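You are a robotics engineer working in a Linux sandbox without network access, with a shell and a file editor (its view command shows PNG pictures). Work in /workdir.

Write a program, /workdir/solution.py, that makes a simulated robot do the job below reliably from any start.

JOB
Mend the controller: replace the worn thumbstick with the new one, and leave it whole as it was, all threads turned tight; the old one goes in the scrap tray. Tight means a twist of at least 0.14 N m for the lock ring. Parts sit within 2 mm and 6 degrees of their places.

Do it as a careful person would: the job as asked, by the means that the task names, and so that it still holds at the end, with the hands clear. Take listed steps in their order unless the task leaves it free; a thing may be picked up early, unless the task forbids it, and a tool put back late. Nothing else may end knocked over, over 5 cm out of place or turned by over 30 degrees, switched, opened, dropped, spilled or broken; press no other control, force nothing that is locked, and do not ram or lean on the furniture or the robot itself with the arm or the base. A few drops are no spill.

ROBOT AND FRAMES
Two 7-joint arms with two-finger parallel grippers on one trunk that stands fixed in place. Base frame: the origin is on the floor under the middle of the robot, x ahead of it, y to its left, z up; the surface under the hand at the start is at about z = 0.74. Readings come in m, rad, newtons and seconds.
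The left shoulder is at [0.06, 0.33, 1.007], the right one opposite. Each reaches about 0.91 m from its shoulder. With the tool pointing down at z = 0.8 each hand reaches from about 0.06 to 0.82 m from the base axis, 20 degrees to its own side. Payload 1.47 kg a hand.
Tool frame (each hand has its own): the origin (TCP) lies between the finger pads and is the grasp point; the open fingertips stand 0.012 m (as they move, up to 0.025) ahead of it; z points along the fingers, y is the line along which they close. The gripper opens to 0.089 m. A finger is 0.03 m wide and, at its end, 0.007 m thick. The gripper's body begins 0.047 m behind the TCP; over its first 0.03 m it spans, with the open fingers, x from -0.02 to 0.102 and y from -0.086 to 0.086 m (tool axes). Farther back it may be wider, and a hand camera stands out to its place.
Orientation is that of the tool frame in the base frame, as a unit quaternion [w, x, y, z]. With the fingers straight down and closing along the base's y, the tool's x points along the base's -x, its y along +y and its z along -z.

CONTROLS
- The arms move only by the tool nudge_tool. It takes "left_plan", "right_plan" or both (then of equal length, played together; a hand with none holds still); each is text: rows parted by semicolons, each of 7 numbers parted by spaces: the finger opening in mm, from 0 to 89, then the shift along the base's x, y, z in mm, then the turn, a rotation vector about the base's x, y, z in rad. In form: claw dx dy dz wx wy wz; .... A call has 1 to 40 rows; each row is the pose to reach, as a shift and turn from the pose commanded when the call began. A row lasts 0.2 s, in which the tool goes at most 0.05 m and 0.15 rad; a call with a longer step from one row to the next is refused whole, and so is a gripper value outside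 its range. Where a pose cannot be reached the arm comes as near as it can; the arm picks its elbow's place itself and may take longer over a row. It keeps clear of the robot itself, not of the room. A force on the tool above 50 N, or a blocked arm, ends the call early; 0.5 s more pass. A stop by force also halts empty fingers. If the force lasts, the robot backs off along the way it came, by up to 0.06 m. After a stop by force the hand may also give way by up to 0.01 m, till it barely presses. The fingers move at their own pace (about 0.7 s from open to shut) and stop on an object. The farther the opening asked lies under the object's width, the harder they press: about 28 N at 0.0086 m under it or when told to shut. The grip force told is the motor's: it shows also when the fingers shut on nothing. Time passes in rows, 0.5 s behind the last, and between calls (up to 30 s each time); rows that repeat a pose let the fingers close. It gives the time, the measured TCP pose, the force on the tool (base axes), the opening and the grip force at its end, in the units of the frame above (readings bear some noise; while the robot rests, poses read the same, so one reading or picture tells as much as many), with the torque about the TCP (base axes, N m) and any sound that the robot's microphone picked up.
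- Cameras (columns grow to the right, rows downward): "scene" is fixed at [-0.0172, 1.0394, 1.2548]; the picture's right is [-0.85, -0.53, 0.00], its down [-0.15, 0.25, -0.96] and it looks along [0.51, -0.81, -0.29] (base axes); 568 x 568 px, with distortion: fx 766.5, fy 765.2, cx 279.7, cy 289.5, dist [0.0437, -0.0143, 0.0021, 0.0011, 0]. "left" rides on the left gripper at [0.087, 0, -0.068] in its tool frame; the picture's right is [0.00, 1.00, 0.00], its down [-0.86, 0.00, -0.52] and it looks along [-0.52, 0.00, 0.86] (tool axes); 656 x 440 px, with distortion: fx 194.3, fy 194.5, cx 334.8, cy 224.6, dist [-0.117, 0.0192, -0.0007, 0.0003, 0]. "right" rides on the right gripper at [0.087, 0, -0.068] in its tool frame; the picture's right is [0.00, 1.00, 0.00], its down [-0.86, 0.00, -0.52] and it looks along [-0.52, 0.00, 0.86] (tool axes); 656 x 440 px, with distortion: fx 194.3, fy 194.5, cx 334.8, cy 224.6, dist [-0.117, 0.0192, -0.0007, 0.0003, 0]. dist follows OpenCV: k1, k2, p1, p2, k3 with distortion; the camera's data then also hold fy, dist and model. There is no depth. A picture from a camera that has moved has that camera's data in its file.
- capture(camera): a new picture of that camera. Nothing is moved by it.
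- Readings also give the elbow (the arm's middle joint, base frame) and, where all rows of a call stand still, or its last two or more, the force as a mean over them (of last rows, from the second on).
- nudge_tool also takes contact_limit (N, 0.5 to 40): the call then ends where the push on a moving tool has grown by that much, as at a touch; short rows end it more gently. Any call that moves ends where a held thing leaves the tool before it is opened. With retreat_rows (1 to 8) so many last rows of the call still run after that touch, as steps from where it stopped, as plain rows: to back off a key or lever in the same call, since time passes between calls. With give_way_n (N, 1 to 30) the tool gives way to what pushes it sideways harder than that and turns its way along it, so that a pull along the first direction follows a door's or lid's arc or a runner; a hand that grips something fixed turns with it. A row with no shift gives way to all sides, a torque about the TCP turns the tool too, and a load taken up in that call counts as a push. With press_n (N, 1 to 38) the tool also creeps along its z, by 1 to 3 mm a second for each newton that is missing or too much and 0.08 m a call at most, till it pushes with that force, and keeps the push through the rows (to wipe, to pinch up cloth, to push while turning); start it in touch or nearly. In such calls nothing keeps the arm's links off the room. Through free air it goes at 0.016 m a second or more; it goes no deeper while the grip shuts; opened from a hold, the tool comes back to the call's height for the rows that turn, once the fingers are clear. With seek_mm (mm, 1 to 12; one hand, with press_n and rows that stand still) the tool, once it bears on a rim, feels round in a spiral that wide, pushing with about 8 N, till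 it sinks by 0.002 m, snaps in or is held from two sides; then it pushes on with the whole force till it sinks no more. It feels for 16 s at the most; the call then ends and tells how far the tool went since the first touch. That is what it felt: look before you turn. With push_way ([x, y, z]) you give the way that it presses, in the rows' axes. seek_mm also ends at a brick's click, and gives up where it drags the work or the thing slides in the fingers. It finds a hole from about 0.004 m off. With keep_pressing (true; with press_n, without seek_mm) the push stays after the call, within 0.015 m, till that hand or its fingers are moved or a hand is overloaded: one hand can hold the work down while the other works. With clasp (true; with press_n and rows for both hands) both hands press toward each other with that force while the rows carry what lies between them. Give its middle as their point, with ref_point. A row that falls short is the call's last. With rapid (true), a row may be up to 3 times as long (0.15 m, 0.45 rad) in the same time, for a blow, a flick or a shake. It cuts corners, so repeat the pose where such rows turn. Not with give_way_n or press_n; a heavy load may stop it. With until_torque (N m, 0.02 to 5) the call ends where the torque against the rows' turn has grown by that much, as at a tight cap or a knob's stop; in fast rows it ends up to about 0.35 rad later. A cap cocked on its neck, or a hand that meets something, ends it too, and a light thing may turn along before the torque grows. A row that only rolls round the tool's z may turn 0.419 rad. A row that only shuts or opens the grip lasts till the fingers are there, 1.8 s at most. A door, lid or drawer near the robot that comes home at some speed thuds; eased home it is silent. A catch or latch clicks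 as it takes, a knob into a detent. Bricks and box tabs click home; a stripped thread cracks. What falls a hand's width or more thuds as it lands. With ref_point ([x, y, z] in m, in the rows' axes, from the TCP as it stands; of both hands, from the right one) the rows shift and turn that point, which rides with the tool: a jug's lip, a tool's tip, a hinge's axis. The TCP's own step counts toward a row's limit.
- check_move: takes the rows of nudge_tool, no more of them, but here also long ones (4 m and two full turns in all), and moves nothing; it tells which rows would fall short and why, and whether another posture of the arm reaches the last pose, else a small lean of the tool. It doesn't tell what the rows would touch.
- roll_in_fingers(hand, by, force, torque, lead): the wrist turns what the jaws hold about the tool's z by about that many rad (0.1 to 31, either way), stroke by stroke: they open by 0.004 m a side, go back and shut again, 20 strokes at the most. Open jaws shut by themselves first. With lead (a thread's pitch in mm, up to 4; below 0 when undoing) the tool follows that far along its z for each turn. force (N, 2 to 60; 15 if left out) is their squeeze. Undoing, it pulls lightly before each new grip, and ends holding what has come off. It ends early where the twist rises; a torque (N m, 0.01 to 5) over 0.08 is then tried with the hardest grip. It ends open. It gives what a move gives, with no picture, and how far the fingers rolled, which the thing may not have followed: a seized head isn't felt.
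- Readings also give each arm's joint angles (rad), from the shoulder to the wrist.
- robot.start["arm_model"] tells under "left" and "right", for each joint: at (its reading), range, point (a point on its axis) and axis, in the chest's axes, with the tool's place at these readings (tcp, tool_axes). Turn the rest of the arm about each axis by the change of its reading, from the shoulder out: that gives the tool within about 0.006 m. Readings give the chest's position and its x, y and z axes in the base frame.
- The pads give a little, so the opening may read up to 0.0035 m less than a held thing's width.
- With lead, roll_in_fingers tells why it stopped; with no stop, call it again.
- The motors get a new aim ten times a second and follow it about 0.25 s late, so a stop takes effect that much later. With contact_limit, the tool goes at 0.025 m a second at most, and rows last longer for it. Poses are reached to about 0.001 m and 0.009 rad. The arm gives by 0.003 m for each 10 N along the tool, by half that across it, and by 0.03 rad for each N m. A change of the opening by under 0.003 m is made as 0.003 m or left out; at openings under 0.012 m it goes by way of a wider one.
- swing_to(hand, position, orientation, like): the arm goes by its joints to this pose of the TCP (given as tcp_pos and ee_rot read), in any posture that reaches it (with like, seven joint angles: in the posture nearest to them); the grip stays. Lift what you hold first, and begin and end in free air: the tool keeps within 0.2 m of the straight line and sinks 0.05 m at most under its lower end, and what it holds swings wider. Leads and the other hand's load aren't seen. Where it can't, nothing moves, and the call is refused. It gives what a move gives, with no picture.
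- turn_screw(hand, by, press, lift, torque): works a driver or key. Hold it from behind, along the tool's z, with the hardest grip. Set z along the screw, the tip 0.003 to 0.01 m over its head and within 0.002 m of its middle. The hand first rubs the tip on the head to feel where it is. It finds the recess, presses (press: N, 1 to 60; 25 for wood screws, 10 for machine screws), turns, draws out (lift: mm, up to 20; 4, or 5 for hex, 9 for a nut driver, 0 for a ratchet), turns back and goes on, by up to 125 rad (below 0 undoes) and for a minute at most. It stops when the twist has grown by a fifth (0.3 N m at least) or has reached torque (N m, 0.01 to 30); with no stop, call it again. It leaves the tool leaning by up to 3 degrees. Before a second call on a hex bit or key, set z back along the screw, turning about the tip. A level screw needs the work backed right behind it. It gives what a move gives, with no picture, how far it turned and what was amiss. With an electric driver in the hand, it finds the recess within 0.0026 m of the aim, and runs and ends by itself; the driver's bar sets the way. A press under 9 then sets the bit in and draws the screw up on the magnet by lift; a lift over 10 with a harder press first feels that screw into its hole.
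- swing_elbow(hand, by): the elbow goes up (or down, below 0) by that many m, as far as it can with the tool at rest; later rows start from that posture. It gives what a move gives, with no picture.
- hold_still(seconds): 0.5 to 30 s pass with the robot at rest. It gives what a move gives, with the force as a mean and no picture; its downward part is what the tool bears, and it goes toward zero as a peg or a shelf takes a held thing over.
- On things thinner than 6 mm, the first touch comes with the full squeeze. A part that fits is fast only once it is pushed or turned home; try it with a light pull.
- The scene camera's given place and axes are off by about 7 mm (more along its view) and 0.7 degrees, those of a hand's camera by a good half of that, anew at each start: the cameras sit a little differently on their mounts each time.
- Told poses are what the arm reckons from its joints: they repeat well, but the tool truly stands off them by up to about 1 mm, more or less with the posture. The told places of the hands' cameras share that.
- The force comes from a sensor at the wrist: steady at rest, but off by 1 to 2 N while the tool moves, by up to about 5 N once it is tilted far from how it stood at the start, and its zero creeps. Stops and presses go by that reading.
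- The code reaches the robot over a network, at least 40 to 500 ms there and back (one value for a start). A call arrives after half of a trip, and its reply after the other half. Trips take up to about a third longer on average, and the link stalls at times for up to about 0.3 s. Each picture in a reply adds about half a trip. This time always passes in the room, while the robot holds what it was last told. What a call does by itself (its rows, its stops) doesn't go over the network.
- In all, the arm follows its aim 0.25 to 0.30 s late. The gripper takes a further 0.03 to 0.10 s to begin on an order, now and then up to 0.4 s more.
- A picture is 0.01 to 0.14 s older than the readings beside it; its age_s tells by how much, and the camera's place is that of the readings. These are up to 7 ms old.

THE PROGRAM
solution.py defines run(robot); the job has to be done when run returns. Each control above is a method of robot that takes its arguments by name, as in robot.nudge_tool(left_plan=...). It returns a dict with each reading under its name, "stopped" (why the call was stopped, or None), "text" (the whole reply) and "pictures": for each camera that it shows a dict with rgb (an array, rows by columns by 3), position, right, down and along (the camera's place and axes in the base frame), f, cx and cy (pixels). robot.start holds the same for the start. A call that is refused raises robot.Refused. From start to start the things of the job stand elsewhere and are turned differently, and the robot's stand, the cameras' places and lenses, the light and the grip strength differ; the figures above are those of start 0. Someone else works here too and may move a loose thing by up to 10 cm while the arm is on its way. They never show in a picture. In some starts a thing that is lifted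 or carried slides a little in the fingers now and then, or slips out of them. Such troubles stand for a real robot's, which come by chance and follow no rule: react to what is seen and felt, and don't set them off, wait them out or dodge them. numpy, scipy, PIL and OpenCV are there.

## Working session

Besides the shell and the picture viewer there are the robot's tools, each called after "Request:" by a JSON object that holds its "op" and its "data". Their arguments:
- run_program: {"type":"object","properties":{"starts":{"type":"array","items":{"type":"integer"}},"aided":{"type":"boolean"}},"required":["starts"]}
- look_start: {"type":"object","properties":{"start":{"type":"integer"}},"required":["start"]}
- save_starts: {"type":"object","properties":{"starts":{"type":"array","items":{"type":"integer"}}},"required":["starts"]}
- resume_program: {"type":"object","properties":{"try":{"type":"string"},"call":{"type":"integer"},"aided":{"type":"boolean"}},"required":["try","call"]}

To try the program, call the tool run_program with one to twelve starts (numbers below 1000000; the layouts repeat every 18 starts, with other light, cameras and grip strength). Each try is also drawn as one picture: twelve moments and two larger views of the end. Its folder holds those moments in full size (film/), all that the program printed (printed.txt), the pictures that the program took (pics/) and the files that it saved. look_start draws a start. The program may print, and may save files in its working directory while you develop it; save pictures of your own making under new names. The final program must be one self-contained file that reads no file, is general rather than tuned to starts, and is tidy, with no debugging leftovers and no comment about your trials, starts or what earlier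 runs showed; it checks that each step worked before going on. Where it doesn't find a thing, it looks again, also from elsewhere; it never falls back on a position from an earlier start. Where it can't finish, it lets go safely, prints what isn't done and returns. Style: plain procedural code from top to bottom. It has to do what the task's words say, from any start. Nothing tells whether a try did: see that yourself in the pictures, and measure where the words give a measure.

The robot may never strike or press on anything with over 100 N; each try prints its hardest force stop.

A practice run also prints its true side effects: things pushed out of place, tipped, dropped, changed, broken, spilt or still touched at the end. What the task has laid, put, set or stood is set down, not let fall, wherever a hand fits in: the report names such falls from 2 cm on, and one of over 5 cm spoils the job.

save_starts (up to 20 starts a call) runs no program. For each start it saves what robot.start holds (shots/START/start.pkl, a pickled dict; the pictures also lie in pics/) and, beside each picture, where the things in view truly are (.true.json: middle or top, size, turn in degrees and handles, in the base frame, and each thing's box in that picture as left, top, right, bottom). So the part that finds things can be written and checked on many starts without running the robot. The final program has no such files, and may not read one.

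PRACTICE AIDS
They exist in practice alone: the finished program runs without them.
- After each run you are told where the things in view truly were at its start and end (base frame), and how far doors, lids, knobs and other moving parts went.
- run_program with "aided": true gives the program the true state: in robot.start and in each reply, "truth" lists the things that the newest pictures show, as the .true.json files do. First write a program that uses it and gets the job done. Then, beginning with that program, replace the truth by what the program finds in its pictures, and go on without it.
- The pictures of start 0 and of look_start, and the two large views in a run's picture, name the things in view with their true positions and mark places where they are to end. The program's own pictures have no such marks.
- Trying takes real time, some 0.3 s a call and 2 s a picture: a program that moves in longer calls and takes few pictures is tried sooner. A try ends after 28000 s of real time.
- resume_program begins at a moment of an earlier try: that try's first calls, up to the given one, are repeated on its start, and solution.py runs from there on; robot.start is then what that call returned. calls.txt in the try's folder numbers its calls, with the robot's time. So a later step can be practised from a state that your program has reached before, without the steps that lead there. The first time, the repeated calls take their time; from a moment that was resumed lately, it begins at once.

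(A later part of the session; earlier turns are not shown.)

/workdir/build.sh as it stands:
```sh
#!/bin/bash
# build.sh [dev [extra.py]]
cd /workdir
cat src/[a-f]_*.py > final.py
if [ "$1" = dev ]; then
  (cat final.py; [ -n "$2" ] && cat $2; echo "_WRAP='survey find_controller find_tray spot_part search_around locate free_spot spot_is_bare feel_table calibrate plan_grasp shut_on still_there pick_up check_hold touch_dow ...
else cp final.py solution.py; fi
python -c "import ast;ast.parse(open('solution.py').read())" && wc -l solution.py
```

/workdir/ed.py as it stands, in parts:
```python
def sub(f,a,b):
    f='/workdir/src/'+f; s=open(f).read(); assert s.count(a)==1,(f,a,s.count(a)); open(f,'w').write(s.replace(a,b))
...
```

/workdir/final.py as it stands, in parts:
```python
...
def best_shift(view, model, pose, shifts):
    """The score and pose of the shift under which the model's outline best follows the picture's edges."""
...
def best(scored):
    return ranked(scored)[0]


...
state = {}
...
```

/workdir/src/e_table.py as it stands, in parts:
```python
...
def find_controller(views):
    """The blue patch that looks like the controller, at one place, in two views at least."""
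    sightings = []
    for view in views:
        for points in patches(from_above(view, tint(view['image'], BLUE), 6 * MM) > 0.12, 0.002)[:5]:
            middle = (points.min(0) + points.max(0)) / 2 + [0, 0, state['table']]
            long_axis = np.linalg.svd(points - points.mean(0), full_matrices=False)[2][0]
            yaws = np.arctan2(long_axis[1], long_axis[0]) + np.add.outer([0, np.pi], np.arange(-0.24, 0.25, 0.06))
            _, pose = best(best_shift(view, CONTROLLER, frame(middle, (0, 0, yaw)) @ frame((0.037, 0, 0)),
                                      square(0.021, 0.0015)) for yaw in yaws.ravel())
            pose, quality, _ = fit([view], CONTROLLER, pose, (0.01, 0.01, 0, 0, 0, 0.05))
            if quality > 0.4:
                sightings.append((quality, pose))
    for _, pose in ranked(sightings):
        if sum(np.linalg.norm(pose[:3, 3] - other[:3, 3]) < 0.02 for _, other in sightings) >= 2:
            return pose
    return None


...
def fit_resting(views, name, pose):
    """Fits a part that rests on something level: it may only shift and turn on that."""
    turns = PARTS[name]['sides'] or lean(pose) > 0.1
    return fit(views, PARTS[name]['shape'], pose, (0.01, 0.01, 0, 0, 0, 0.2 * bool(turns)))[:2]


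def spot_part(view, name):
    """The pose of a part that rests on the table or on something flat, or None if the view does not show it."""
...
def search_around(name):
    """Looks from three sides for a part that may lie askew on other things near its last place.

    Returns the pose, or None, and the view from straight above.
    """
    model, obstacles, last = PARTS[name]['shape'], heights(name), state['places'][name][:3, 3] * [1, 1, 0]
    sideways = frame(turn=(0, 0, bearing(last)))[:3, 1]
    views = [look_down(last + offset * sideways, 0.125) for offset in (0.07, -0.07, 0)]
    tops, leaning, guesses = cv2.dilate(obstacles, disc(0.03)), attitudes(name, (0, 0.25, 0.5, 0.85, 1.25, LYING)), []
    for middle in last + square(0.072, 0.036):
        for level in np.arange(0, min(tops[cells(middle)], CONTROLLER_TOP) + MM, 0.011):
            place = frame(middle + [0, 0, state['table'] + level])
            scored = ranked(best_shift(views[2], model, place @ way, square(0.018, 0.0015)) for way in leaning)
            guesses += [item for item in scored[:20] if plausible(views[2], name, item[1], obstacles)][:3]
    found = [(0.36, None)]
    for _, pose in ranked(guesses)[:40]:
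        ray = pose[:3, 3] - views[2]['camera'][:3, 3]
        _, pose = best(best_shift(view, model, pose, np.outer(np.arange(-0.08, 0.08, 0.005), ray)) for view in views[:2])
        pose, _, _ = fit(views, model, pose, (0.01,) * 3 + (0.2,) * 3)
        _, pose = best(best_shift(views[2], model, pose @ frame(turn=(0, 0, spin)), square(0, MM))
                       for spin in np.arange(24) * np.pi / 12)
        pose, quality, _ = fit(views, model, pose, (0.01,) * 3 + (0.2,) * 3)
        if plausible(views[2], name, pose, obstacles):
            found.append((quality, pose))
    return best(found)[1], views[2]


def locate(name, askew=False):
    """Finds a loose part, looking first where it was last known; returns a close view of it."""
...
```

```bash
cd /workdir && cat src/f_job.py
```

```text
# ---------------------------------------------------------------- picking up and setting down

TRIES = 8
LEAST_TILT, MOST_TILT = -0.35, 1.05


def fingertips(pose, width):
    return apply(pose, [(x, 0, tip_ahead(width)) for x in (-0.015, 0.015)])


def grasp_pose(name, pose, grip, yaw, tilt=0.0):
    """The tool's pose for one of a part's grips, with the fingertips kept off what the part rests on."""
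    width, height, forward = np.multiply(grip, MM)
    grasp = hand_pose(apply(pose, (0, 0, height)), yaw, tilt) @ frame((forward, 0, 4 * MM - tip_ahead(width)))
    return raised(grasp, max(points_of(name, pose)[:, 2].min() + MM - fingertips(grasp, width)[:, 2].min(), 0))


def hand_points(width):
    """Points over the faces of the hand and its camera, with the fingers open round something this wide."""
    boxes = np.vstack([hand_boxes(width + 0.012), MM * np.array([20, 105, -22, 22, -110, -47])])
    boxes[[0, 3], 5] = tip_ahead(width)
    return np.vstack([np.stack(np.meshgrid(np.linspace(x0, x1, int((x1 - x0) / 0.005) + 2),
                                           np.linspace(y0, y1, int((y1 - y0) / 0.005) + 2),
                                           np.linspace(z0, z1, 5)), -1).reshape(-1, 3)
                      for x0, x1, y0, y1, z0, z1 in boxes])


def headroom(points, obstacles):
    """How far the nearest of these points stays above the things on the table."""
    below = obstacles[cells(points)]
    return np.min((points[:, 2] - state['table'] - below)[below > 0], initial=1)


def level_tilt(in_hand):
    """The tilt of the hand at which a part held like this stands upright."""
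    return np.arctan2(in_hand[0, 2], -in_hand[2, 2])


def can_stand_up(name, in_hand):
    return LEAST_TILT - PARTS[name]['steady'] < level_tilt(in_hand) < MOST_TILT + PARTS[name]['steady']


def on_flats(name, grip):
    return PARTS[name]['sides'] == 4 and grip[0] == PARTS[name]['grips'][0][0]


def plan_grasp(name, failed):
    """The reachable grasp that keeps clear of other things and, if it can be, also fits into the controller.

    Returns the tool's pose, the grip, and whether the part can go into the controller like that.
    """
    part, pose = PARTS[name], state['places'][name]
    obstacles = cv2.dilate(heights(name), disc(0.005))
    upright = lean(pose) < 0.1
    facing = heading(pose) if upright else np.arctan2(pose[1, 2], pose[0, 2])
    wanted = facing if part['sides'] == 1 else heading(state['controller'])
    options = []
    for grip in part['grips'] if lean(pose) < 1.1 else [(part['grips'][0][0], 17, 0)]:
        points = hand_points(grip[0] * MM)
        for yaw in facing + np.arange(0, 24, 6 if on_flats(name, grip) else 1) * np.pi / 12:
            for tilt in [0, 0.2, 0.4, 0.6, 0.8] + [LEAST_TILT] * (not upright):
                grasp = grasp_pose(name, pose, grip, yaw, tilt)
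                in_hand = np.linalg.inv(grasp) @ pose
                skew, turn = abs(in_hand[1, 2]), abs(wrapped(yaw - wanted))
                if skew < 0.35 and reachable(grasp) and reachable(raised(grasp, 0.08)):
                    room = headroom(apply(grasp, points), obstacles)
                    direct = upright and grip == part['grips'][0] and tilt == 0 and (part['sides'] != 1 or turn < 1.7)
                    cost = (not direct) + (not can_stand_up(name, in_hand)) + abs(tilt) + 3 * skew + 0.1 * turn
                    cost += 0.5 * (upright and on_flats(name, grip) and not direct)
                    cost += 200 * max(0.006 - room, 0) + 5 * (room < 0)
                    cost += sum(np.abs(grasp - other).max() < 0.3 for other in failed)
                    options.append((-cost, grasp, grip, direct))
    if not options:
        raise RuntimeError(f'the {name} is out of reach')
    return best(options)[1:]


def shut_on(name, pose, grip, leeway=1.5 * MM):
    """Shuts the fingers on a part at this pose; tells whether they hold something of its width."""
    width = grip[0] * MM
    set_fingers(width - 0.012)
    if abs(finger_gap() - width) > leeway:
        set_fingers(width + 0.012)
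        return False
    held = np.linalg.inv(tool()) @ pose
    level = hand_pose((0, 0, 0), 0, level_tilt(held))
    spin = heading(level @ held) if PARTS[name]['sides'] and not on_flats(name, grip) else 0
    state['in_hand'] = nudged(np.linalg.inv(level) @ frame(turn=(0, 0, spin)), held[:3, 3] * [1, 0, 1])
    state['held'], state['width'] = name, finger_gap()
    state['seated'].discard(name)
    return True


def let_go():
    if state['held']:
        state['places'][state['held']] = tool() @ state['in_hand']
        state['held'] = None
        set_fingers(finger_gap() + 0.012)


def still_there(view, name):
    pose, quality = fit_resting([view], name, state['places'][name])
    return quality > 0.28 and np.linalg.norm(difference(state['places'][name], pose)[0]) < 2 * MM


def pick_up(name):
    """Picks a loose part up; tells whether it is held the way that it goes into the controller."""
    failed = []
    for attempt in range(TRIES):
        far_view = locate(name, askew=attempt % 3 == 2)
        seen = state['places'][name]
        grasp, grip, direct = plan_grasp(name, failed)
        hover = raised(grasp, points_of(name, seen)[:, 2].max() + 0.011 - fingertips(grasp, grip[0] * MM)[:, 2].min())
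        set_fingers((grip[0] + 12) * MM)
        travel(hover)
        arrived = settle(hover)
        near_view = look()
        if not still_there(near_view, name):
            failed += [grasp] * (attempt > 1)
            continue
        pose = state['places'][name] = fit_resting([far_view, near_view], name, seen)[0]
        grasp = pose @ np.linalg.inv(seen) @ grasp
        if arrived and not lower(grasp):
            settle(grasp)
        if np.linalg.norm(difference(tool(), grasp)[0]) < 3 * MM and still_there(look(), name):
            if shut_on(name, pose, grip, 1.5 * MM if direct else 4 * MM):
                rise()
                return direct and bool(state['held'])
        failed.append(grasp)
    raise RuntimeError(f'the {name} could not be picked up')


def check_hold(view):
    """Measures how the held part lies in the fingers; tells whether that is about as it was picked."""
    part, picked = PARTS[state['held']], state['in_hand']
    view = dict(view, camera=np.linalg.inv(view['tool']) @ view['camera'], tool=np.eye(4))
    _, pose = best_shift(view, part['shape'], picked, np.outer(np.arange(-2, 8, 0.25), (0, 0, MM)))
    pose, quality, _ = fit([view], part['shape'], pose, (0, 0.3 * MM, 3 * MM, 0, 0, 0.01 * (part['sides'] == 1)))
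    middle, shifts = frame((0, 0, part['grips'][0][1] * MM)), square(0.008, 0.0005)[:, [0, 2, 1]]
    pivoted = [nudged(picked @ middle, turn=(0, pitch, 0)) @ np.linalg.inv(middle) for pitch in np.arange(-6, 7) / 10]
    _, slid = best(best_shift(view, part['shape'], guess, shifts) for guess in pivoted)
    slid, slid_quality, _ = fit([view], part['shape'], slid, (3 * MM, 0.3 * MM, 3 * MM, 0.05, 0.1, 0.1))
    if slid_quality > max(quality + 0.2, 0.45):
        pose, quality = slid, slid_quality
    if quality > 0.4:
        state['in_hand'] = pose
    shift, turn = difference(picked, pose)
    return quality > 0.4 and np.linalg.norm(shift) < 3 * MM and np.linalg.norm(turn) < 0.08


def holding_at(spot, yaw, tilt):
    """The tool's pose that brings the held part down on a spot."""
    pose = hand_pose((0, 0, 0), yaw, tilt)
    points = points_of(state['held'], pose @ state['in_hand'])
    lowest = min(points[:, 2].min(), fingertips(pose, state['width'])[:, 2].min())
    return nudged(pose, spot - [*points[:, :2].mean(0), lowest])


def resting_tilt():
    """The tilt of the hand at which the held part, once let go, stands upright or, failing that, lies."""
    tilt = level_tilt(state['in_hand'])
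    if not can_stand_up(state['held'], state['in_hand']):
        tilt -= np.sign(tilt) * LYING
    return np.clip(tilt, LEAST_TILT, MOST_TILT)


def touch_down(goal):
    """Lowers the held part till it rests and lets go; tells whether it did so at about the expected height."""
    travel(raised(goal, 0.012))
    if state['held'] and lower(raised(goal, -0.012), 3) and state['held'] and tool()[2, 3] < goal[2, 3] + 0.006:
        let_go()
        return True
    return False


def set_aside():
    """Sets the held part down on a bare place of the table; tells whether it got there."""
    name, taken = state['held'], []
    while state['held'] and len(taken) < 3 * TRIES:
        spot = free_spot(name, taken)
        taken.append(spot)
        yaw = bearing(spot) if resting_tilt() > 0.5 else heading(state['controller'])
        goal = holding_at(spot, yaw, resting_tilt())
        if not reachable(goal) or headroom(apply(goal, hand_points(state['width'])), heights()) < 0.008:
            continue
        travel(raised(goal, 0.085))
        if state['held']:
            view = look()
            check_hold(view)
            if spot_is_bare(view, spot) and touch_down(holding_at(spot, yaw, resting_tilt())):
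                rise()
                return True
    return False


def lay_in_tray():
    """Sets the held part down in the scrap tray; tells whether it got there."""
    for _ in range(TRIES):
        spot = state['tray'][:3, 3] + [0, 0, TRAY_FLOOR]
        yaw = bearing(spot)
        spot -= [0.008 * np.cos(yaw), 0.008 * np.sin(yaw), 0]
        goals = [holding_at(spot, yaw, tilt) for tilt in np.arange(0, 0.9, 0.05)]
        goal = next((goal for goal in goals if reachable(goal)), goals[-1])
        travel(raised(goal, 0.085))
        if state['held'] and tray_still_there() and state['held'] and touch_down(goal):
            move(tool() @ frame((0, 0, -0.04)), step=0.01)
            travel(raised(goal, 0.085))
            return tray_still_there()
        if not state['held']:
            break
    return False


def lies_in_tray(name):
    locate(name)
    points = apply(np.linalg.inv(state['tray']), points_of(name, state['places'][name]))
    return bool((np.abs(points[:, :2]) < TRAY['boxes'][0, [1, 3]]).all())


# ---------------------------------------------------------------- working on the controller

def sits_at(name, pose):
    """Whether pictures from two sides show the part at this pose in the controller."""
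    part, views = PARTS[name], []
    for yaw in 0, np.pi / 2:
        travel(state['controller'] @ hand_pose((0.004, 0, 0.115), yaw))
        views.append(look())
    found, quality, _ = fit(views, part['shape'], pose, (MM, MM, 5 * MM, 0.02, 0.02, 0.03 * bool(part['sides'])))
    shift, turn = difference(pose, found)
    return quality > 0.28 and np.linalg.norm(shift) < 1.8 * MM and np.linalg.norm(turn) < 0.06


def is_seated(name):
    """Whether a part sits in its seat; one that left the hand over the controller is looked at."""
    if name not in state['seated'] and np.linalg.norm((state['places'][name] - seat_of(name))[:2, 3]) < 0.04:
        if sits_at(name, seat_of(name)):
            state['seated'].add(name)
            del state['places'][name]
    return name in state['seated']


def reach_into_controller(name, pose):
    """Puts the open fingers round a part that sits in the controller."""
    grip = PARTS[name]['grips'][0]
    grasp = grasp_pose(name, pose, grip, heading(state['controller']))
    hover = raised(grasp, state['table'] + CONTROLLER_TOP + 0.028 - grasp[2, 3])
    rise()
    set_fingers((grip[0] + 12) * MM)
    travel(hover)
    settle(hover)
    return not lower(grasp) and settle(grasp)


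def unscrew_ring():
    """Turns the lock ring till it comes off its thread; returns its pose then, or None."""
    if reach_into_controller('lock ring', raised(seat_of('lock ring'), -THREAD_LENGTH)):
        for _ in range(3):
            reply = act('roll_in_fingers', hand='left', by=-18, lead=-THREAD_PITCH_MM, force=20)
            state['opening'] = finger_gap()
            if 'come off' in (reply['stopped'] or ''):
                return tool() @ frame((0, 0, tip_ahead(finger_gap()) + 2 * MM), (np.pi, 0, 0))
    return None


def take_out(name):
    """Lifts a part out of its seat."""
    if name == 'lock ring':
        pose = unscrew_ring()
    else:
        pose = seat_of(name) if reach_into_controller(name, seat_of(name)) else None
    if pose is None or not shut_on(name, pose, PARTS[name]['grips'][0]):
        set_fingers((PARTS[name]['grips'][0][0] + 12) * MM)
    rise()


def insert():
    """Brings the held part down into its seat and lets go, unless it sits askew in the fingers or won't go in."""
    part, seat = PARTS[state['held']], seat_of(state['held'])
    travel(above_everything(seat @ np.linalg.inv(state['in_hand'])))
    if not state['held'] or not check_hold(look()):
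        return
    goal = hand_pose((0, 0, 0), heading(seat @ np.linalg.inv(state['in_hand'])))
    goal = nudged(goal, seat[:3, 3] - apply(goal, state['in_hand'][:3, 3]))
    entry = raised(goal, part['entry'] * MM)
    settle(above_everything(goal))
    if state['held'] and not lower(entry) and state['held']:
        settle(entry)
    if state['held']:
        lower(raised(goal, -2 * MM), 5)
    if state['held'] and tool()[2, 3] > goal[2, 3] + 1.5 * MM:
        move(tool(), press_n=8, seek_mm=3)
    if tool()[2, 3] < goal[2, 3] + 3 * MM:
        let_go()
    rise()


def ring_is_tight():
    """Grips the ring afresh and tries it further, very slowly; tells whether it withstands the testing twist."""
    width = PARTS['lock ring']['grips'][0][0] * MM
    set_fingers(width - 0.012)
    tight = any(move(nudged(tool(), turn=(0, 0, -0.07)), turn_step=0.002, until_torque=TESTING_TORQUE)
                for _ in range(6))
    set_fingers(width + 0.012)
    return tight


def tighten_ring():
    """Screws the seated ring down; tells whether it is tight and lies level at the end of its thread."""
    if reach_into_controller('lock ring', seat_of('lock ring')):
        for _ in range(3):
            reply = act('roll_in_fingers', hand='left', by=18, lead=THREAD_PITCH_MM, force=20, torque=TIGHTENING_TORQUE)
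            state['opening'] = finger_gap()
            if reply['stopped'] and ring_is_tight():
                return sits_at('lock ring', raised(seat_of('lock ring'), -THREAD_LENGTH))
    return False


# ---------------------------------------------------------------- the job

def get_hold_of(name):
    if is_seated(name):
        take_out(name)
    else:
        pick_up(name)
    return bool(state['held'])


def take_off(name):
    """Takes a part out of the controller and sets it down on the table."""
    for _ in range(TRIES):
        if (state['held'] or get_hold_of(name)) and set_aside():
            return
    raise RuntimeError(f'the {name} could not be taken off')


def scrap(name):
    """Takes a part out of the controller and lays it in the tray."""
    for _ in range(TRIES):
        if (state['held'] or get_hold_of(name)) and lay_in_tray():
            return
        if not state['held'] and not is_seated(name) and lies_in_tray(name):
            return
    raise RuntimeError(f'the {name} could not be laid in the tray')


def put_in(name):
    """Puts a loose part into its seat in the controller."""
    for _ in range(TRIES):
        if not state['held'] and pick_up(name):
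            insert()
        if state['held']:
            set_aside()
        if not state['held'] and is_seated(name):
            return
    raise RuntimeError(f'the {name} could not be seated')


def screw_on(name):
    """Puts the ring on and turns it tight; one that runs on badly is taken off and put on again."""
    for _ in range(3):
        put_in(name)
        if tighten_ring():
            return
        take_off(name)
    raise RuntimeError(f'the {name} could not be turned tight')


def stand_clear():
    """Sets down whatever is still held, and lifts the hand away."""
    if state['held'] and not set_aside() and state['held']:
        lower(raised(tool(), state['table'] - tool()[2, 3]))
        let_go()
    rise()
    move(raised(tool(), 0.1))


def run(robot):
    state.update(robot=robot, reading=robot.start, opening=0.089, held=None, in_hand=np.eye(4), width=0, places={},
                 seated={'lock ring', 'face plate', 'dust collar', 'worn thumbstick'}, table=0.74,
                 camera_correction=np.eye(4), colour_gain=np.ones(3), surroundings=np.zeros(GRID.shape[:2], np.float32))
    steps = [(take_off, 'lock ring'), (take_off, 'face plate'), (take_off, 'dust collar'), (scrap, 'worn thumbstick'),
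             (put_in, 'new thumbstick'), (put_in, 'dust collar'), (put_in, 'face plate'), (screw_on, 'lock ring')]
    try:
        get_bearings()
        while steps:
            step, name = steps[0]
            step(name)
            steps.pop(0)
        print('The controller is mended, and the worn thumbstick is in the scrap tray.')
    except (RuntimeError, robot.Refused) as problem:
        undone = ', '.join(f"{step.__name__.replace('_', ' ')} the {name}" for step, name in steps)
        print(f'Stopped: {problem}. Not done: {undone}.')
    stand_clear()
```

```bash
cd /workdir && cat src/z_dev.py summ.py off.py ed.py t18.py
```

```text
# ================= practice-only logging =================
import builtins as _b, pickle as _pk, time as _time, traceback as _tb
_LOG = open('log.txt', 'w'); _D = {'n': 0, 'depth': 0, 'last': {}, 'rel': None, 'relname': None, 'views': [], 'notes': [], 'stack': []}
np.set_printoptions(precision=2, suppress=True, linewidth=200)
def _log(*a): _b.print('  ' * _D['depth'] + ' '.join(map(str, a)), file=_LOG, flush=True)
def print(*a): _log('PRINT', *a); _b.print('#%d' % _D['n'], *a)
def _fmt(x):
    if isinstance(x, np.ndarray) and x.shape == (4, 4): return '<%s yaw %.1f up %.1f>' % (np.round(x[:3, 3] * 1000, 1), np.degrees(heading(x)), np.degrees(np.arccos(np.clip(x[2, 2], -1, 1))))
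    if isinstance(x, dict): return 'view#%s' % x.get('n') if 'image' in x else '{}'
    if isinstance(x, (list, tuple)): return '(' + ', '.join(map(_fmt, x)) + ')'
    if isinstance(x, float): return '%.4g' % x
    if isinstance(x, np.ndarray): return str(np.round(x * 1000, 1)) if x.size < 7 else 'arr'
    return str(x)
def _watch(r):
    for t in r.get('truth') or []:
        if 'centre' not in t: continue
        n = t['name']; o = _D['last'].get(n); _D['last'][n] = t
        if n == state.get('held'):
            rel = apply(np.linalg.inv(tool()), t['centre']) * 1000
            if _D['relname'] == n and np.linalg.norm(rel - _D['rel']) > 2.2: _log('!!SLIDE #%d' % _D['n'], n, _D['rel'], rel, t['centre'], t['yaw'], t['tilt'], finger_gap())
            _D['rel'], _D['relname'] = rel, n
        elif o and np.linalg.norm(np.subtract(o['centre'], t['centre'])) > 0.008 and _D['relname'] != n: _log('!!MOVED #%d' % _D['n'], n, o['centre'], o['yaw'], '->', t['centre'], t['yaw'], t['tilt'], 'tcp', state['reading']['left_tcp_pos'])
    if not state.get('held') and _D['relname']:
        t = _D['last'][_D['relname']]; _log('released', t['name'], t['centre'], t['yaw'], t['tilt']); _D['relname'] = None
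_act = act
def act(control, **kw):
    r = _act(control, **kw); _D['n'] += 1
    if control != 'capture':
        extra = [k for k in r if k.startswith(('left hand', 'fingers', 'sound', 'seek', 'stroke'))] 
        _log('#%d t=%.1f %s' % (_D['n'], r['clock'], control[:5]), _fmt(tool()), 'F', r['left_wrist_force'], 'Tz', r['left_ft_torque'][2], 'gap', r['left_finger_gap'], r['left_grasp_force'], 'q7', r['left_joint angles'][6], (r['stopped'] or '')[:90].replace('(left hand): the force on the tool changed by as much as was asked; the', 'touch'), [(k, r[k]) for k in extra] or '', {k: v for k, v in kw.items() if k != 'left_plan'} if control == 'nudge_tool' and len(kw) > 1 else '')
        if 'seek_mm' in kw or 'until_torque' in kw: _log([l for l in r['text'].split('\n') if not l.startswith(('left_', 'right_', 'chest', 'clock'))])
    _watch(r)
    return r
_look = look
def look():
    v = _look(); v['n'] = _D['n']
    _D['views'].append({'n': _D['n'], 'lens': {k: x for k, x in v['lens'].items() if k != 'rgb'}, 'camera': v['camera'], 'tool': v['tool'], 'gap': v['gap'], 'truth': dict(_D['last']),
        'state': _pk.loads(_pk.dumps({k: x for k, x in state.items() if k not in ('robot', 'reading', 'surroundings')}))})
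    return v
def _wrap(name, truth=False):
    f = globals()[name]
    def g(*a, **k):
        _log('>', name, _fmt(a)); _D['depth'] += 1; _D['stack'].append(name); t = _time.time()
        try: r = f(*a, **k)
        finally: _D['depth'] -= 1; _D['stack'].pop()
        T = _D['last'].get(next((x for x in a if isinstance(x, str)), state.get('held')))
        _log('<', name, _fmt(r), '%.1fs' % (_time.time() - t), 'T %s %s %s' % (T['centre'], T['yaw'], T['tilt']) if T else '', _fmt(state['in_hand']) if name in ('check_hold', 'shut_on') else '')
        return r
    g.__name__ = name; globals()[name] = g
for _n in _WRAP.split():
    if _n in globals(): _wrap(_n)
_fit = fit
def fit(views, model, pose, *a, **k):
    r = _fit(views, model, pose, *a, **k); d, w = difference(pose, r[0])
    if r[1] > 0.35 or _D['depth'] < 9 and 'spot_part' not in _D['stack']: _log('fit', _fmt(views), _fmt(r[0]), 'q=%.2f' % r[1], d * 1000, np.degrees(w), _fmt(r[2]) if 'camera_slack' in k else '')
    return r
_run = run
def run(robot):
    try: _run(robot)
    except Exception: _log(_tb.format_exc()); _b.print(_tb.format_exc())
    _pk.dump({'views': _D['views'], 'surroundings': state['surroundings']}, open('views.pkl', 'wb'))
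    for t in _D['last'].values(): _log('END', t['name'], t['centre'], t['yaw'], t['tilt'])
    _LOG.close()
import sys,glob,re
for run in sorted(sum([glob.glob('runs/'+p+'*') for p in sys.argv[1:]],[])):
    L=open(run+'/log.txt').read().split('\n'); print('==',run[5:], 'pickups',sum('> pick_up' in l for l in L),'asides',sum('> set_aside' in l for l in L),'spots',sum('> spot_part' in l for l in L),'looks',len(glob.glob(run+'/pics/*_left.png')))
    for i,l in enumerate(L):
        s=l.strip()
        if s.startswith('!!MOVED') and 'lock ring' in s and '0.788]' in s: continue
        if s.startswith('!!') or s.startswith('PRINT') and 'mended' not in s and 'withstood' not in s or 'Traceback' in s or 'seek_mm' in s or re.match(r'< (check_hold|insert|sits_at|still_there|spot_is_bare|touch_down|shut_on|reach_into_controller|tray_still_there|calibrate|lies_in_tray) (False|None)',s): print('  ',s[:170])
"offline access to the dev runs"
import glob,json,os,pickle,time,util,sys
from util import pk,save,gam
for _f in sorted(glob.glob('/workdir/src/[a-f]_*.py')): exec(open(_f).read())
np.set_printoptions(precision=2,suppress=True,linewidth=170)
_C={}
def RV(run,n,load_state=True):
    if not os.path.isdir(run): run=sorted(glob.glob('/workdir/runs/'+run+'*'))[0]
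    if run not in _C: _C[run]=pk(run+'/views.pkl')
    d=_C[run]; v=next(v for v in d['views'] if v['n']==n)
    fs=sorted(glob.glob(run+'/pics/*_left.png'),key=lambda f:int(os.path.basename(f).split('_')[0]))[-len(d['views']):]
    rgb=cv2.imread(fs[[x['n'] for x in d['views']].index(n)])[...,::-1].copy()
    out={'lens':dict(v['lens'],rgb=rgb),'camera':v['camera'],'tool':v['tool'],'gap':v['gap'],'image':cv2.GaussianBlur((rgb*v['state'].get('colour_gain',1)).astype(np.float32),(0,0),0.7),'truth':v['truth'],'n':n,'state':v['state'],'run':run}
    if load_state: state.clear(); state.update(pickle.loads(pickle.dumps(v['state']))); state['surroundings']=d['surroundings']; state.setdefault('seated',set())
    return out
def NS(run):
    if not os.path.isdir(run): run=sorted(glob.glob('/workdir/runs/'+run+'*'))[0]
    if run not in _C: _C[run]=pk(run+'/views.pkl')
    return [(v['n'],v['state'],v['truth']) for v in _C[run]['views']]
def draw(v,shp,pose,half=20,n=400,dots=True,text=''):
    uv=pixels(v,apply(pose,visible_edges(v,shp,pose)[:,:3])); al=pixels(v,apply(pose,shp['edges'][:,:3]))
    c=np.round((al.max(0)+al.min(0))/2).astype(int); half=max(half,int((al.max(0)-al.min(0)).max()/2)+6); k=n/(2*half)
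    M=np.array([[k,0,-(c[0]-half)*k],[0,k,-(c[1]-half)*k]],float)
    im=gam(cv2.warpAffine(v['lens']['rgb'],M,(n,n),flags=cv2.INTER_CUBIC),0.7).copy()
    if dots:
      for p in uv@M[:,:2].T+M[:,2]: cv2.circle(im,(int(p[0]*16),int(p[1]*16)),16,(255,0,255),-1,cv2.LINE_AA,4)
    cv2.putText(im,text or '#%d'%v['n'],(4,14),0,0.45,(255,255,0),1,cv2.LINE_AA)
    return im
def sheet(name,ims,n=4):
    ims=list(ims); ims=ims+[ims[0]*0]*(-len(ims)%n); save(name,np.vstack([np.hstack(ims[i:i+n]) for i in range(0,len(ims),n)]))
def fm(x): return '<%s yaw %.1f up %.1f>' % (np.round(x[:3, 3] * 1000, 1), np.degrees(heading(x)), np.degrees(np.arccos(np.clip(x[2, 2], -1, 1))))
def sub(f,a,b):
    f='/workdir/src/'+f; s=open(f).read(); assert s.count(a)==1,(f,a,s.count(a)); open(f,'w').write(s.replace(a,b))
def func(f,name,new):
    "replace a whole top-level function"
    import re
    f='/workdir/src/'+f; s=open(f).read(); m=re.search(r'^def %s\(.*?(?=^\S|\Z)'%name,s,re.S|re.M); 
    i=m.start(); m2=re.compile(r'^(?=[^\s)])',re.M).search(s,s.index('\n',i)+1); j=m2.start() if m2 else len(s)
    open(f,'w').write(s[:i]+(new.strip('\n')+'\n\n\n' if new.strip() else '')+s[j:])
from off import *
for n,st,T in NS('015_start13'):
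    if 112<n<135:
        v=RV('015_start13',n); t=time.time(); p=spot_part(v,'new thumbstick'); print(n,p is not None and (fm(p),points_of('new thumbstick',p).mean(0)*1000,fit_resting([v],'new thumbstick',p)[1]),T['new thumbstick']['centre'],'%.1f'%(time.time()-t))
print(plan_grasp('new thumbstick',[]) if p is not None else '')
ns=NS('015_start117'); vs=[RV('015_start117',n) for n,_,_ in ns[:3]]
h,w=vs[1]['image'].shape[:2]; g=TABLE_COLOUR/np.median(vs[1]['image'][h//4:h*3//4,w//8:w*7//8],(0,1)); print(g)
for v in vs: v['image']=(v['image']*g).astype(np.float32)
print(fm(find_controller(vs)),[find_tray(v) is not None for v in vs])
```

```bash
cd /workdir && cp -r src tmp/src_v2a && python - <<'E'
from ed import *
sub('e_table.py',"""    for view in views:
        pose = spot_part(view, 'new thumbstick')
        if pose is not None:
            state['places']['new thumbstick'] = pose
    locate('new thumbstick')
""","""    name = 'new thumbstick'
    sightings = [(view, spot_part(view, name)) for view in views]
    fits = [fit_resting([view], name, pose)[::-1] for view, pose in sightings if pose is not None]
    if fits:
        state['places'][name] = best(fits)[1]
    locate(name)
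""")
sub('e_table.py',"""        ray = pose[:3, 3] - views[2]['camera'][:3, 3]
        _, pose = best(best_shift(view, model, pose, np.outer(np.arange(-0.08, 0.08, 0.005), ray)) for view in views[:2])
""","""        depths = np.outer(np.arange(-0.08, 0.08, 0.005), pose[:3, 3] - views[2]['camera'][:3, 3])
        _, pose = best(best_shift(view, model, pose, depths) for view in views[:2])
""")
E
./build.sh dev; awk 'length>120' final.py
```

```text
1272 solution.py
```

Request:
{"op": "run_program", "data": {"starts": [13,117,122,124,125,126], "aided": true}}

```text
start 13: the program ran to its end; ended at 574 s after 240 calls; force stops 0; side effects: none; picture: runs/016_start13/film.png
truly, at the start (base frame, m): new thumbstick middle [0.705, -0.013, 0.756], turned 165.0 degrees; face plate middle [0.675, 0.04, 0.798], turned -90.0 degrees; lock ring middle [0.675, 0.04, 0.788], turned -90.0 degrees; worn thumbstick middle [0.682, 0.04, 0.8], turned -90.0 degrees; scrap tray top [0.613, -0.089, 0.744], turned 88.0 degrees; scrap tray middle [0.613, -0.089, 0.753], turned 88.0 degrees
truly, at the end (base frame, m): new thumbstick middle [0.682, 0.04, 0.801], turned -180.0 degrees; face plate middle [0.675, 0.04, 0.798], turned -90.0 degrees; lock ring middle [0.675, 0.04, 0.788], turned -91.0 degrees; worn thumbstick middle [0.612, -0.086, 0.76], turned -127.0 degrees; scrap tray top [0.613, -0.089, 0.744], turned 88.0 degrees; scrap tray middle [0.613, -0.089, 0.753], turned 88.0 degrees; leaflet middle [0.916, 0.118, 0.873], turned -99.0 degrees
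#239 The controller is mended, and the worn thumbstick is in the scrap tray.

start 117: the program ran to its end; ended at 626 s after 230 calls; force stops 0; side effects: none; picture: runs/016_start117/film.png
truly, at the start (base frame, m): new thumbstick middle [0.53, 0.227, 0.756], turned 86.0 degrees; face plate middle [0.575, 0.09, 0.798], turned -90.0 degrees; lock ring middle [0.575, 0.09, 0.788], turned -90.0 degrees; worn thumbstick middle [0.582, 0.09, 0.8], turned -90.0 degrees; scrap tray top [0.473, -0.205, 0.744], turned 138.0 degrees; scrap tray middle [0.473, -0.205, 0.753], turned 138.0 degrees
truly, at the end (base frame, m): new thumbstick middle [0.582, 0.09, 0.801], turned 90.0 degrees; face plate middle [0.575, 0.09, 0.798], turned -90.0 degrees; lock ring middle [0.575, 0.09, 0.788], turned -88.0 degrees; worn thumbstick middle [0.478, -0.192, 0.76], turned -142.0 degrees; scrap tray top [0.474, -0.204, 0.744], turned 138.0 degrees; leaflet middle [0.812, 0.031, 0.873], turned -85.0 degrees; scrap tray middle [0.474, -0.204, 0.753], turned 138.0 degrees
#229 The controller is mended, and the worn thumbstick is in the scrap tray.

start 122: the program ran to its end; ended at 564 s after 243 calls; force stops 0; side effects: none; picture: runs/016_start122/film.png
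truly, at the start (base frame, m): new thumbstick middle [0.614, -0.181, 0.756], turned -102.0 degrees; face plate middle [0.625, 0.04, 0.798], turned -90.0 degrees; lock ring middle [0.625, 0.04, 0.788], turned -90.0 degrees; worn thumbstick middle [0.632, 0.04, 0.8], turned -90.0 degrees; scrap tray top [0.465, -0.114, 0.744], turned -113.0 degrees; scrap tray middle [0.465, -0.114, 0.753], turned -113.0 degrees
truly, at the end (base frame, m): new thumbstick middle [0.632, 0.04, 0.801], turned -90.0 degrees; face plate middle [0.624, 0.04, 0.798], turned -90.0 degrees; lock ring middle [0.625, 0.04, 0.788], turned -82.0 degrees; worn thumbstick middle [0.464, -0.109, 0.76], turned -137.0 degrees; scrap tray top [0.465, -0.114, 0.744], turned -113.0 degrees; scrap tray middle [0.465, -0.114, 0.753], turned -113.0 degrees; leaflet middle [0.913, -0.04, 0.873], turned -93.0 degrees
#242 The controller is mended, and the worn thumbstick is in the scrap tray.

start 124: the program ran to its end; ended at 649 s after 234 calls; force stops 0; side effects: none; picture: runs/016_start124/film.png
truly, at the start (base frame, m): new thumbstick middle [0.607, -0.169, 0.756], turned -15.0 degrees; face plate middle [0.675, 0.14, 0.798], turned -90.0 degrees; lock ring middle [0.675, 0.14, 0.788], turned -90.0 degrees; worn thumbstick middle [0.682, 0.14, 0.8], turned -90.0 degrees; scrap tray top [0.639, -0.017, 0.744], turned 118.0 degrees; scrap tray middle [0.639, -0.017, 0.753], turned 118.0 degrees
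truly, at the end (base frame, m): new thumbstick middle [0.682, 0.14, 0.8], turned 0.0 degrees; face plate middle [0.675, 0.14, 0.798], turned -90.0 degrees; lock ring middle [0.675, 0.14, 0.788], turned -91.0 degrees; worn thumbstick middle [0.631, -0.017, 0.76], turned -121.0 degrees; scrap tray top [0.639, -0.017, 0.744], turned 118.0 degrees; leaflet middle [0.873, 0.191, 0.873], turned -77.0 degrees; scrap tray middle [0.639, -0.017, 0.753], turned 118.0 degrees
#233 The controller is mended, and the worn thumbstick is in the scrap tray.

start 125: the program ran to its end; ended at 555 s after 226 calls; force stops 0; side effects: none; picture: runs/016_start125/film.png
truly, at the start (base frame, m): new thumbstick middle [0.571, -0.076, 0.756], turned -140.0 degrees; face plate middle [0.675, 0.04, 0.798], turned -90.0 degrees; lock ring middle [0.675, 0.04, 0.788], turned -90.0 degrees; worn thumbstick middle [0.682, 0.04, 0.8], turned -90.0 degrees; scrap tray top [0.697, -0.173, 0.744], turned -96.0 degrees; scrap tray middle [0.697, -0.173, 0.753], turned -96.0 degrees
truly, at the end (base frame, m): new thumbstick middle [0.682, 0.04, 0.801], turned -180.0 degrees; face plate middle [0.675, 0.04, 0.798], turned -90.0 degrees; lock ring middle [0.675, 0.04, 0.788], turned -91.0 degrees; worn thumbstick middle [0.693, -0.177, 0.76], turned -129.0 degrees; scrap tray top [0.697, -0.173, 0.744], turned -96.0 degrees; leaflet middle [0.909, 0.053, 0.873], turned -91.0 degrees; scrap tray middle [0.697, -0.173, 0.753], turned -96.0 degrees
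#225 The controller is mended, and the worn thumbstick is in the scrap tray.

start 126: the program ran to its end; ended at 579 s after 238 calls; force stops 0; side effects: none; picture: runs/016_start126/film.png
truly, at the start (base frame, m): new thumbstick middle [0.713, 0.22, 0.756], turned 160.0 degrees; face plate middle [0.675, 0.14, 0.798], turned -90.0 degrees; lock ring middle [0.675, 0.14, 0.788], turned -90.0 degrees; worn thumbstick middle [0.682, 0.14, 0.8], turned -90.0 degrees; scrap tray top [0.581, -0.006, 0.744], turned -85.0 degrees; scrap tray middle [0.581, -0.006, 0.753], turned -85.0 degrees
truly, at the end (base frame, m): new thumbstick middle [0.682, 0.14, 0.801], turned -179.0 degrees; face plate middle [0.539, 0.262, 0.749], turned -90.0 degrees; lock ring middle [0.645, 0.288, 0.746], turned -90.0 degrees; worn thumbstick middle [0.581, -0.002, 0.76], turned -123.0 degrees; scrap tray top [0.581, -0.006, 0.744], turned -85.0 degrees; scrap tray middle [0.581, -0.006, 0.753], turned -85.0 degrees; leaflet middle [0.908, 0.118, 0.873], turned -84.0 degrees
#140 The dust collar slipped out of the fingers.
#236 Stopped: the dust collar could not be picked up. Not done: put in the dust collar, put in the face plate, screw on the lock ring.
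```

```bash
cd /workdir && python summ.py 016
```

```text
== 016_start117 pickups 4 asides 3 spots 8 looks 44
   #125 t=357.5 nudge <[586.   89.8 814.8] yaw 0.2 up 179.5> F [-0.7, 0.6, 1.4] Tz 0.01 gap 0.0168 27.6 q7 0.442 stopped in row 4 (left hand): it sank and bears again, or is
   < insert None 34.8s
   < insert None 30.0s
   < insert None 24.4s
   < insert None 23.1s
== 016_start122 pickups 5 asides 4 spots 9 looks 48
   < insert None 22.0s
   < insert None 23.3s
   < insert None 23.0s
   < insert None 17.0s
== 016_start124 pickups 5 asides 4 spots 9 looks 48
   < insert None 21.1s
   < insert None 25.0s
   < insert None 20.4s
   #211 t=551.8 nudge <[674.8 140.  808.7] yaw -0.6 up 178.9> F [0.7, -0.3, 0.8] Tz 0.0 gap 0.0543 27.4 q7 0.047 stopped in row 4 (left hand): it sank and bears again, or is
   < insert None 42.7s
== 016_start125 pickups 4 asides 3 spots 8 looks 44
   #127 t=321.9 nudge <[686.8  40.4 814.7] yaw -0.1 up 179.3> F [-0.5, 0.6, 0.5] Tz 0.0 gap 0.0167 28.1 q7 0.443 stopped in row 4 (left hand): it sank and bears again, or is
   < insert None 33.5s
   < insert None 17.4s
   < insert None 17.5s
   < insert None 31.3s
== 016_start126 pickups 3 asides 3 spots 12 looks 56
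   #119 t=303.8 nudge <[684.3 140.6 814.6] yaw 0.3 up 178.4> F [0.1, -0.6, 0.7] Tz 0.01 gap 0.0168 21.6 q7 0.284 stopped in row 4 (left hand): it sank and bears again, or is
   < insert None 25.2s
   !!SLIDE #140 dust collar [-3.56 -0.51 22.52] [-395.93   90.21  157.77] [0.246, 0.049, 0.7] 20.0 92 0.0101
   PRINT The dust collar slipped out of the fingers.
   < insert None 1.9s
   < still_there False 0.0s T [0.246, 0.049, 0.7] 20.0 92
   < still_there False 0.0s T [0.246, 0.049, 0.7] 20.0 92
   < still_there False 0.0s T [0.246, 0.049, 0.7] 20.0 92
   < still_there False 0.0s T [0.246, 0.049, 0.7] 20.0 92
   < shut_on False 2.4s T [0.246, 0.049, 0.7] 20.0 92 <[-3.5  0.  26.3] yaw 0.0 up 179.7>
   < still_there False 0.0s T [0.246, 0.049, 0.7] 20.0 92
   < still_there False 0.0s T [0.246, 0.049, 0.7] 20.0 92
   < still_there False 0.0s T [0.246, 0.049, 0.7] 20.0 92
   PRINT Stopped: the dust collar could not be picked up. Not done: put in the dust collar, put in the face plate, screw on the lock ring.
== 016_start13 pickups 5 asides 4 spots 9 looks 48
   !!SLIDE #116 new thumbstick [-1.89 -0.56 31.65] [-2.81  0.03 34.24] [0.487, -0.055, 0.839] 168.0 0 0.0136
   < insert None 19.7s
   < insert None 19.5s
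   < insert None 26.3s
   < insert None 20.8s
```

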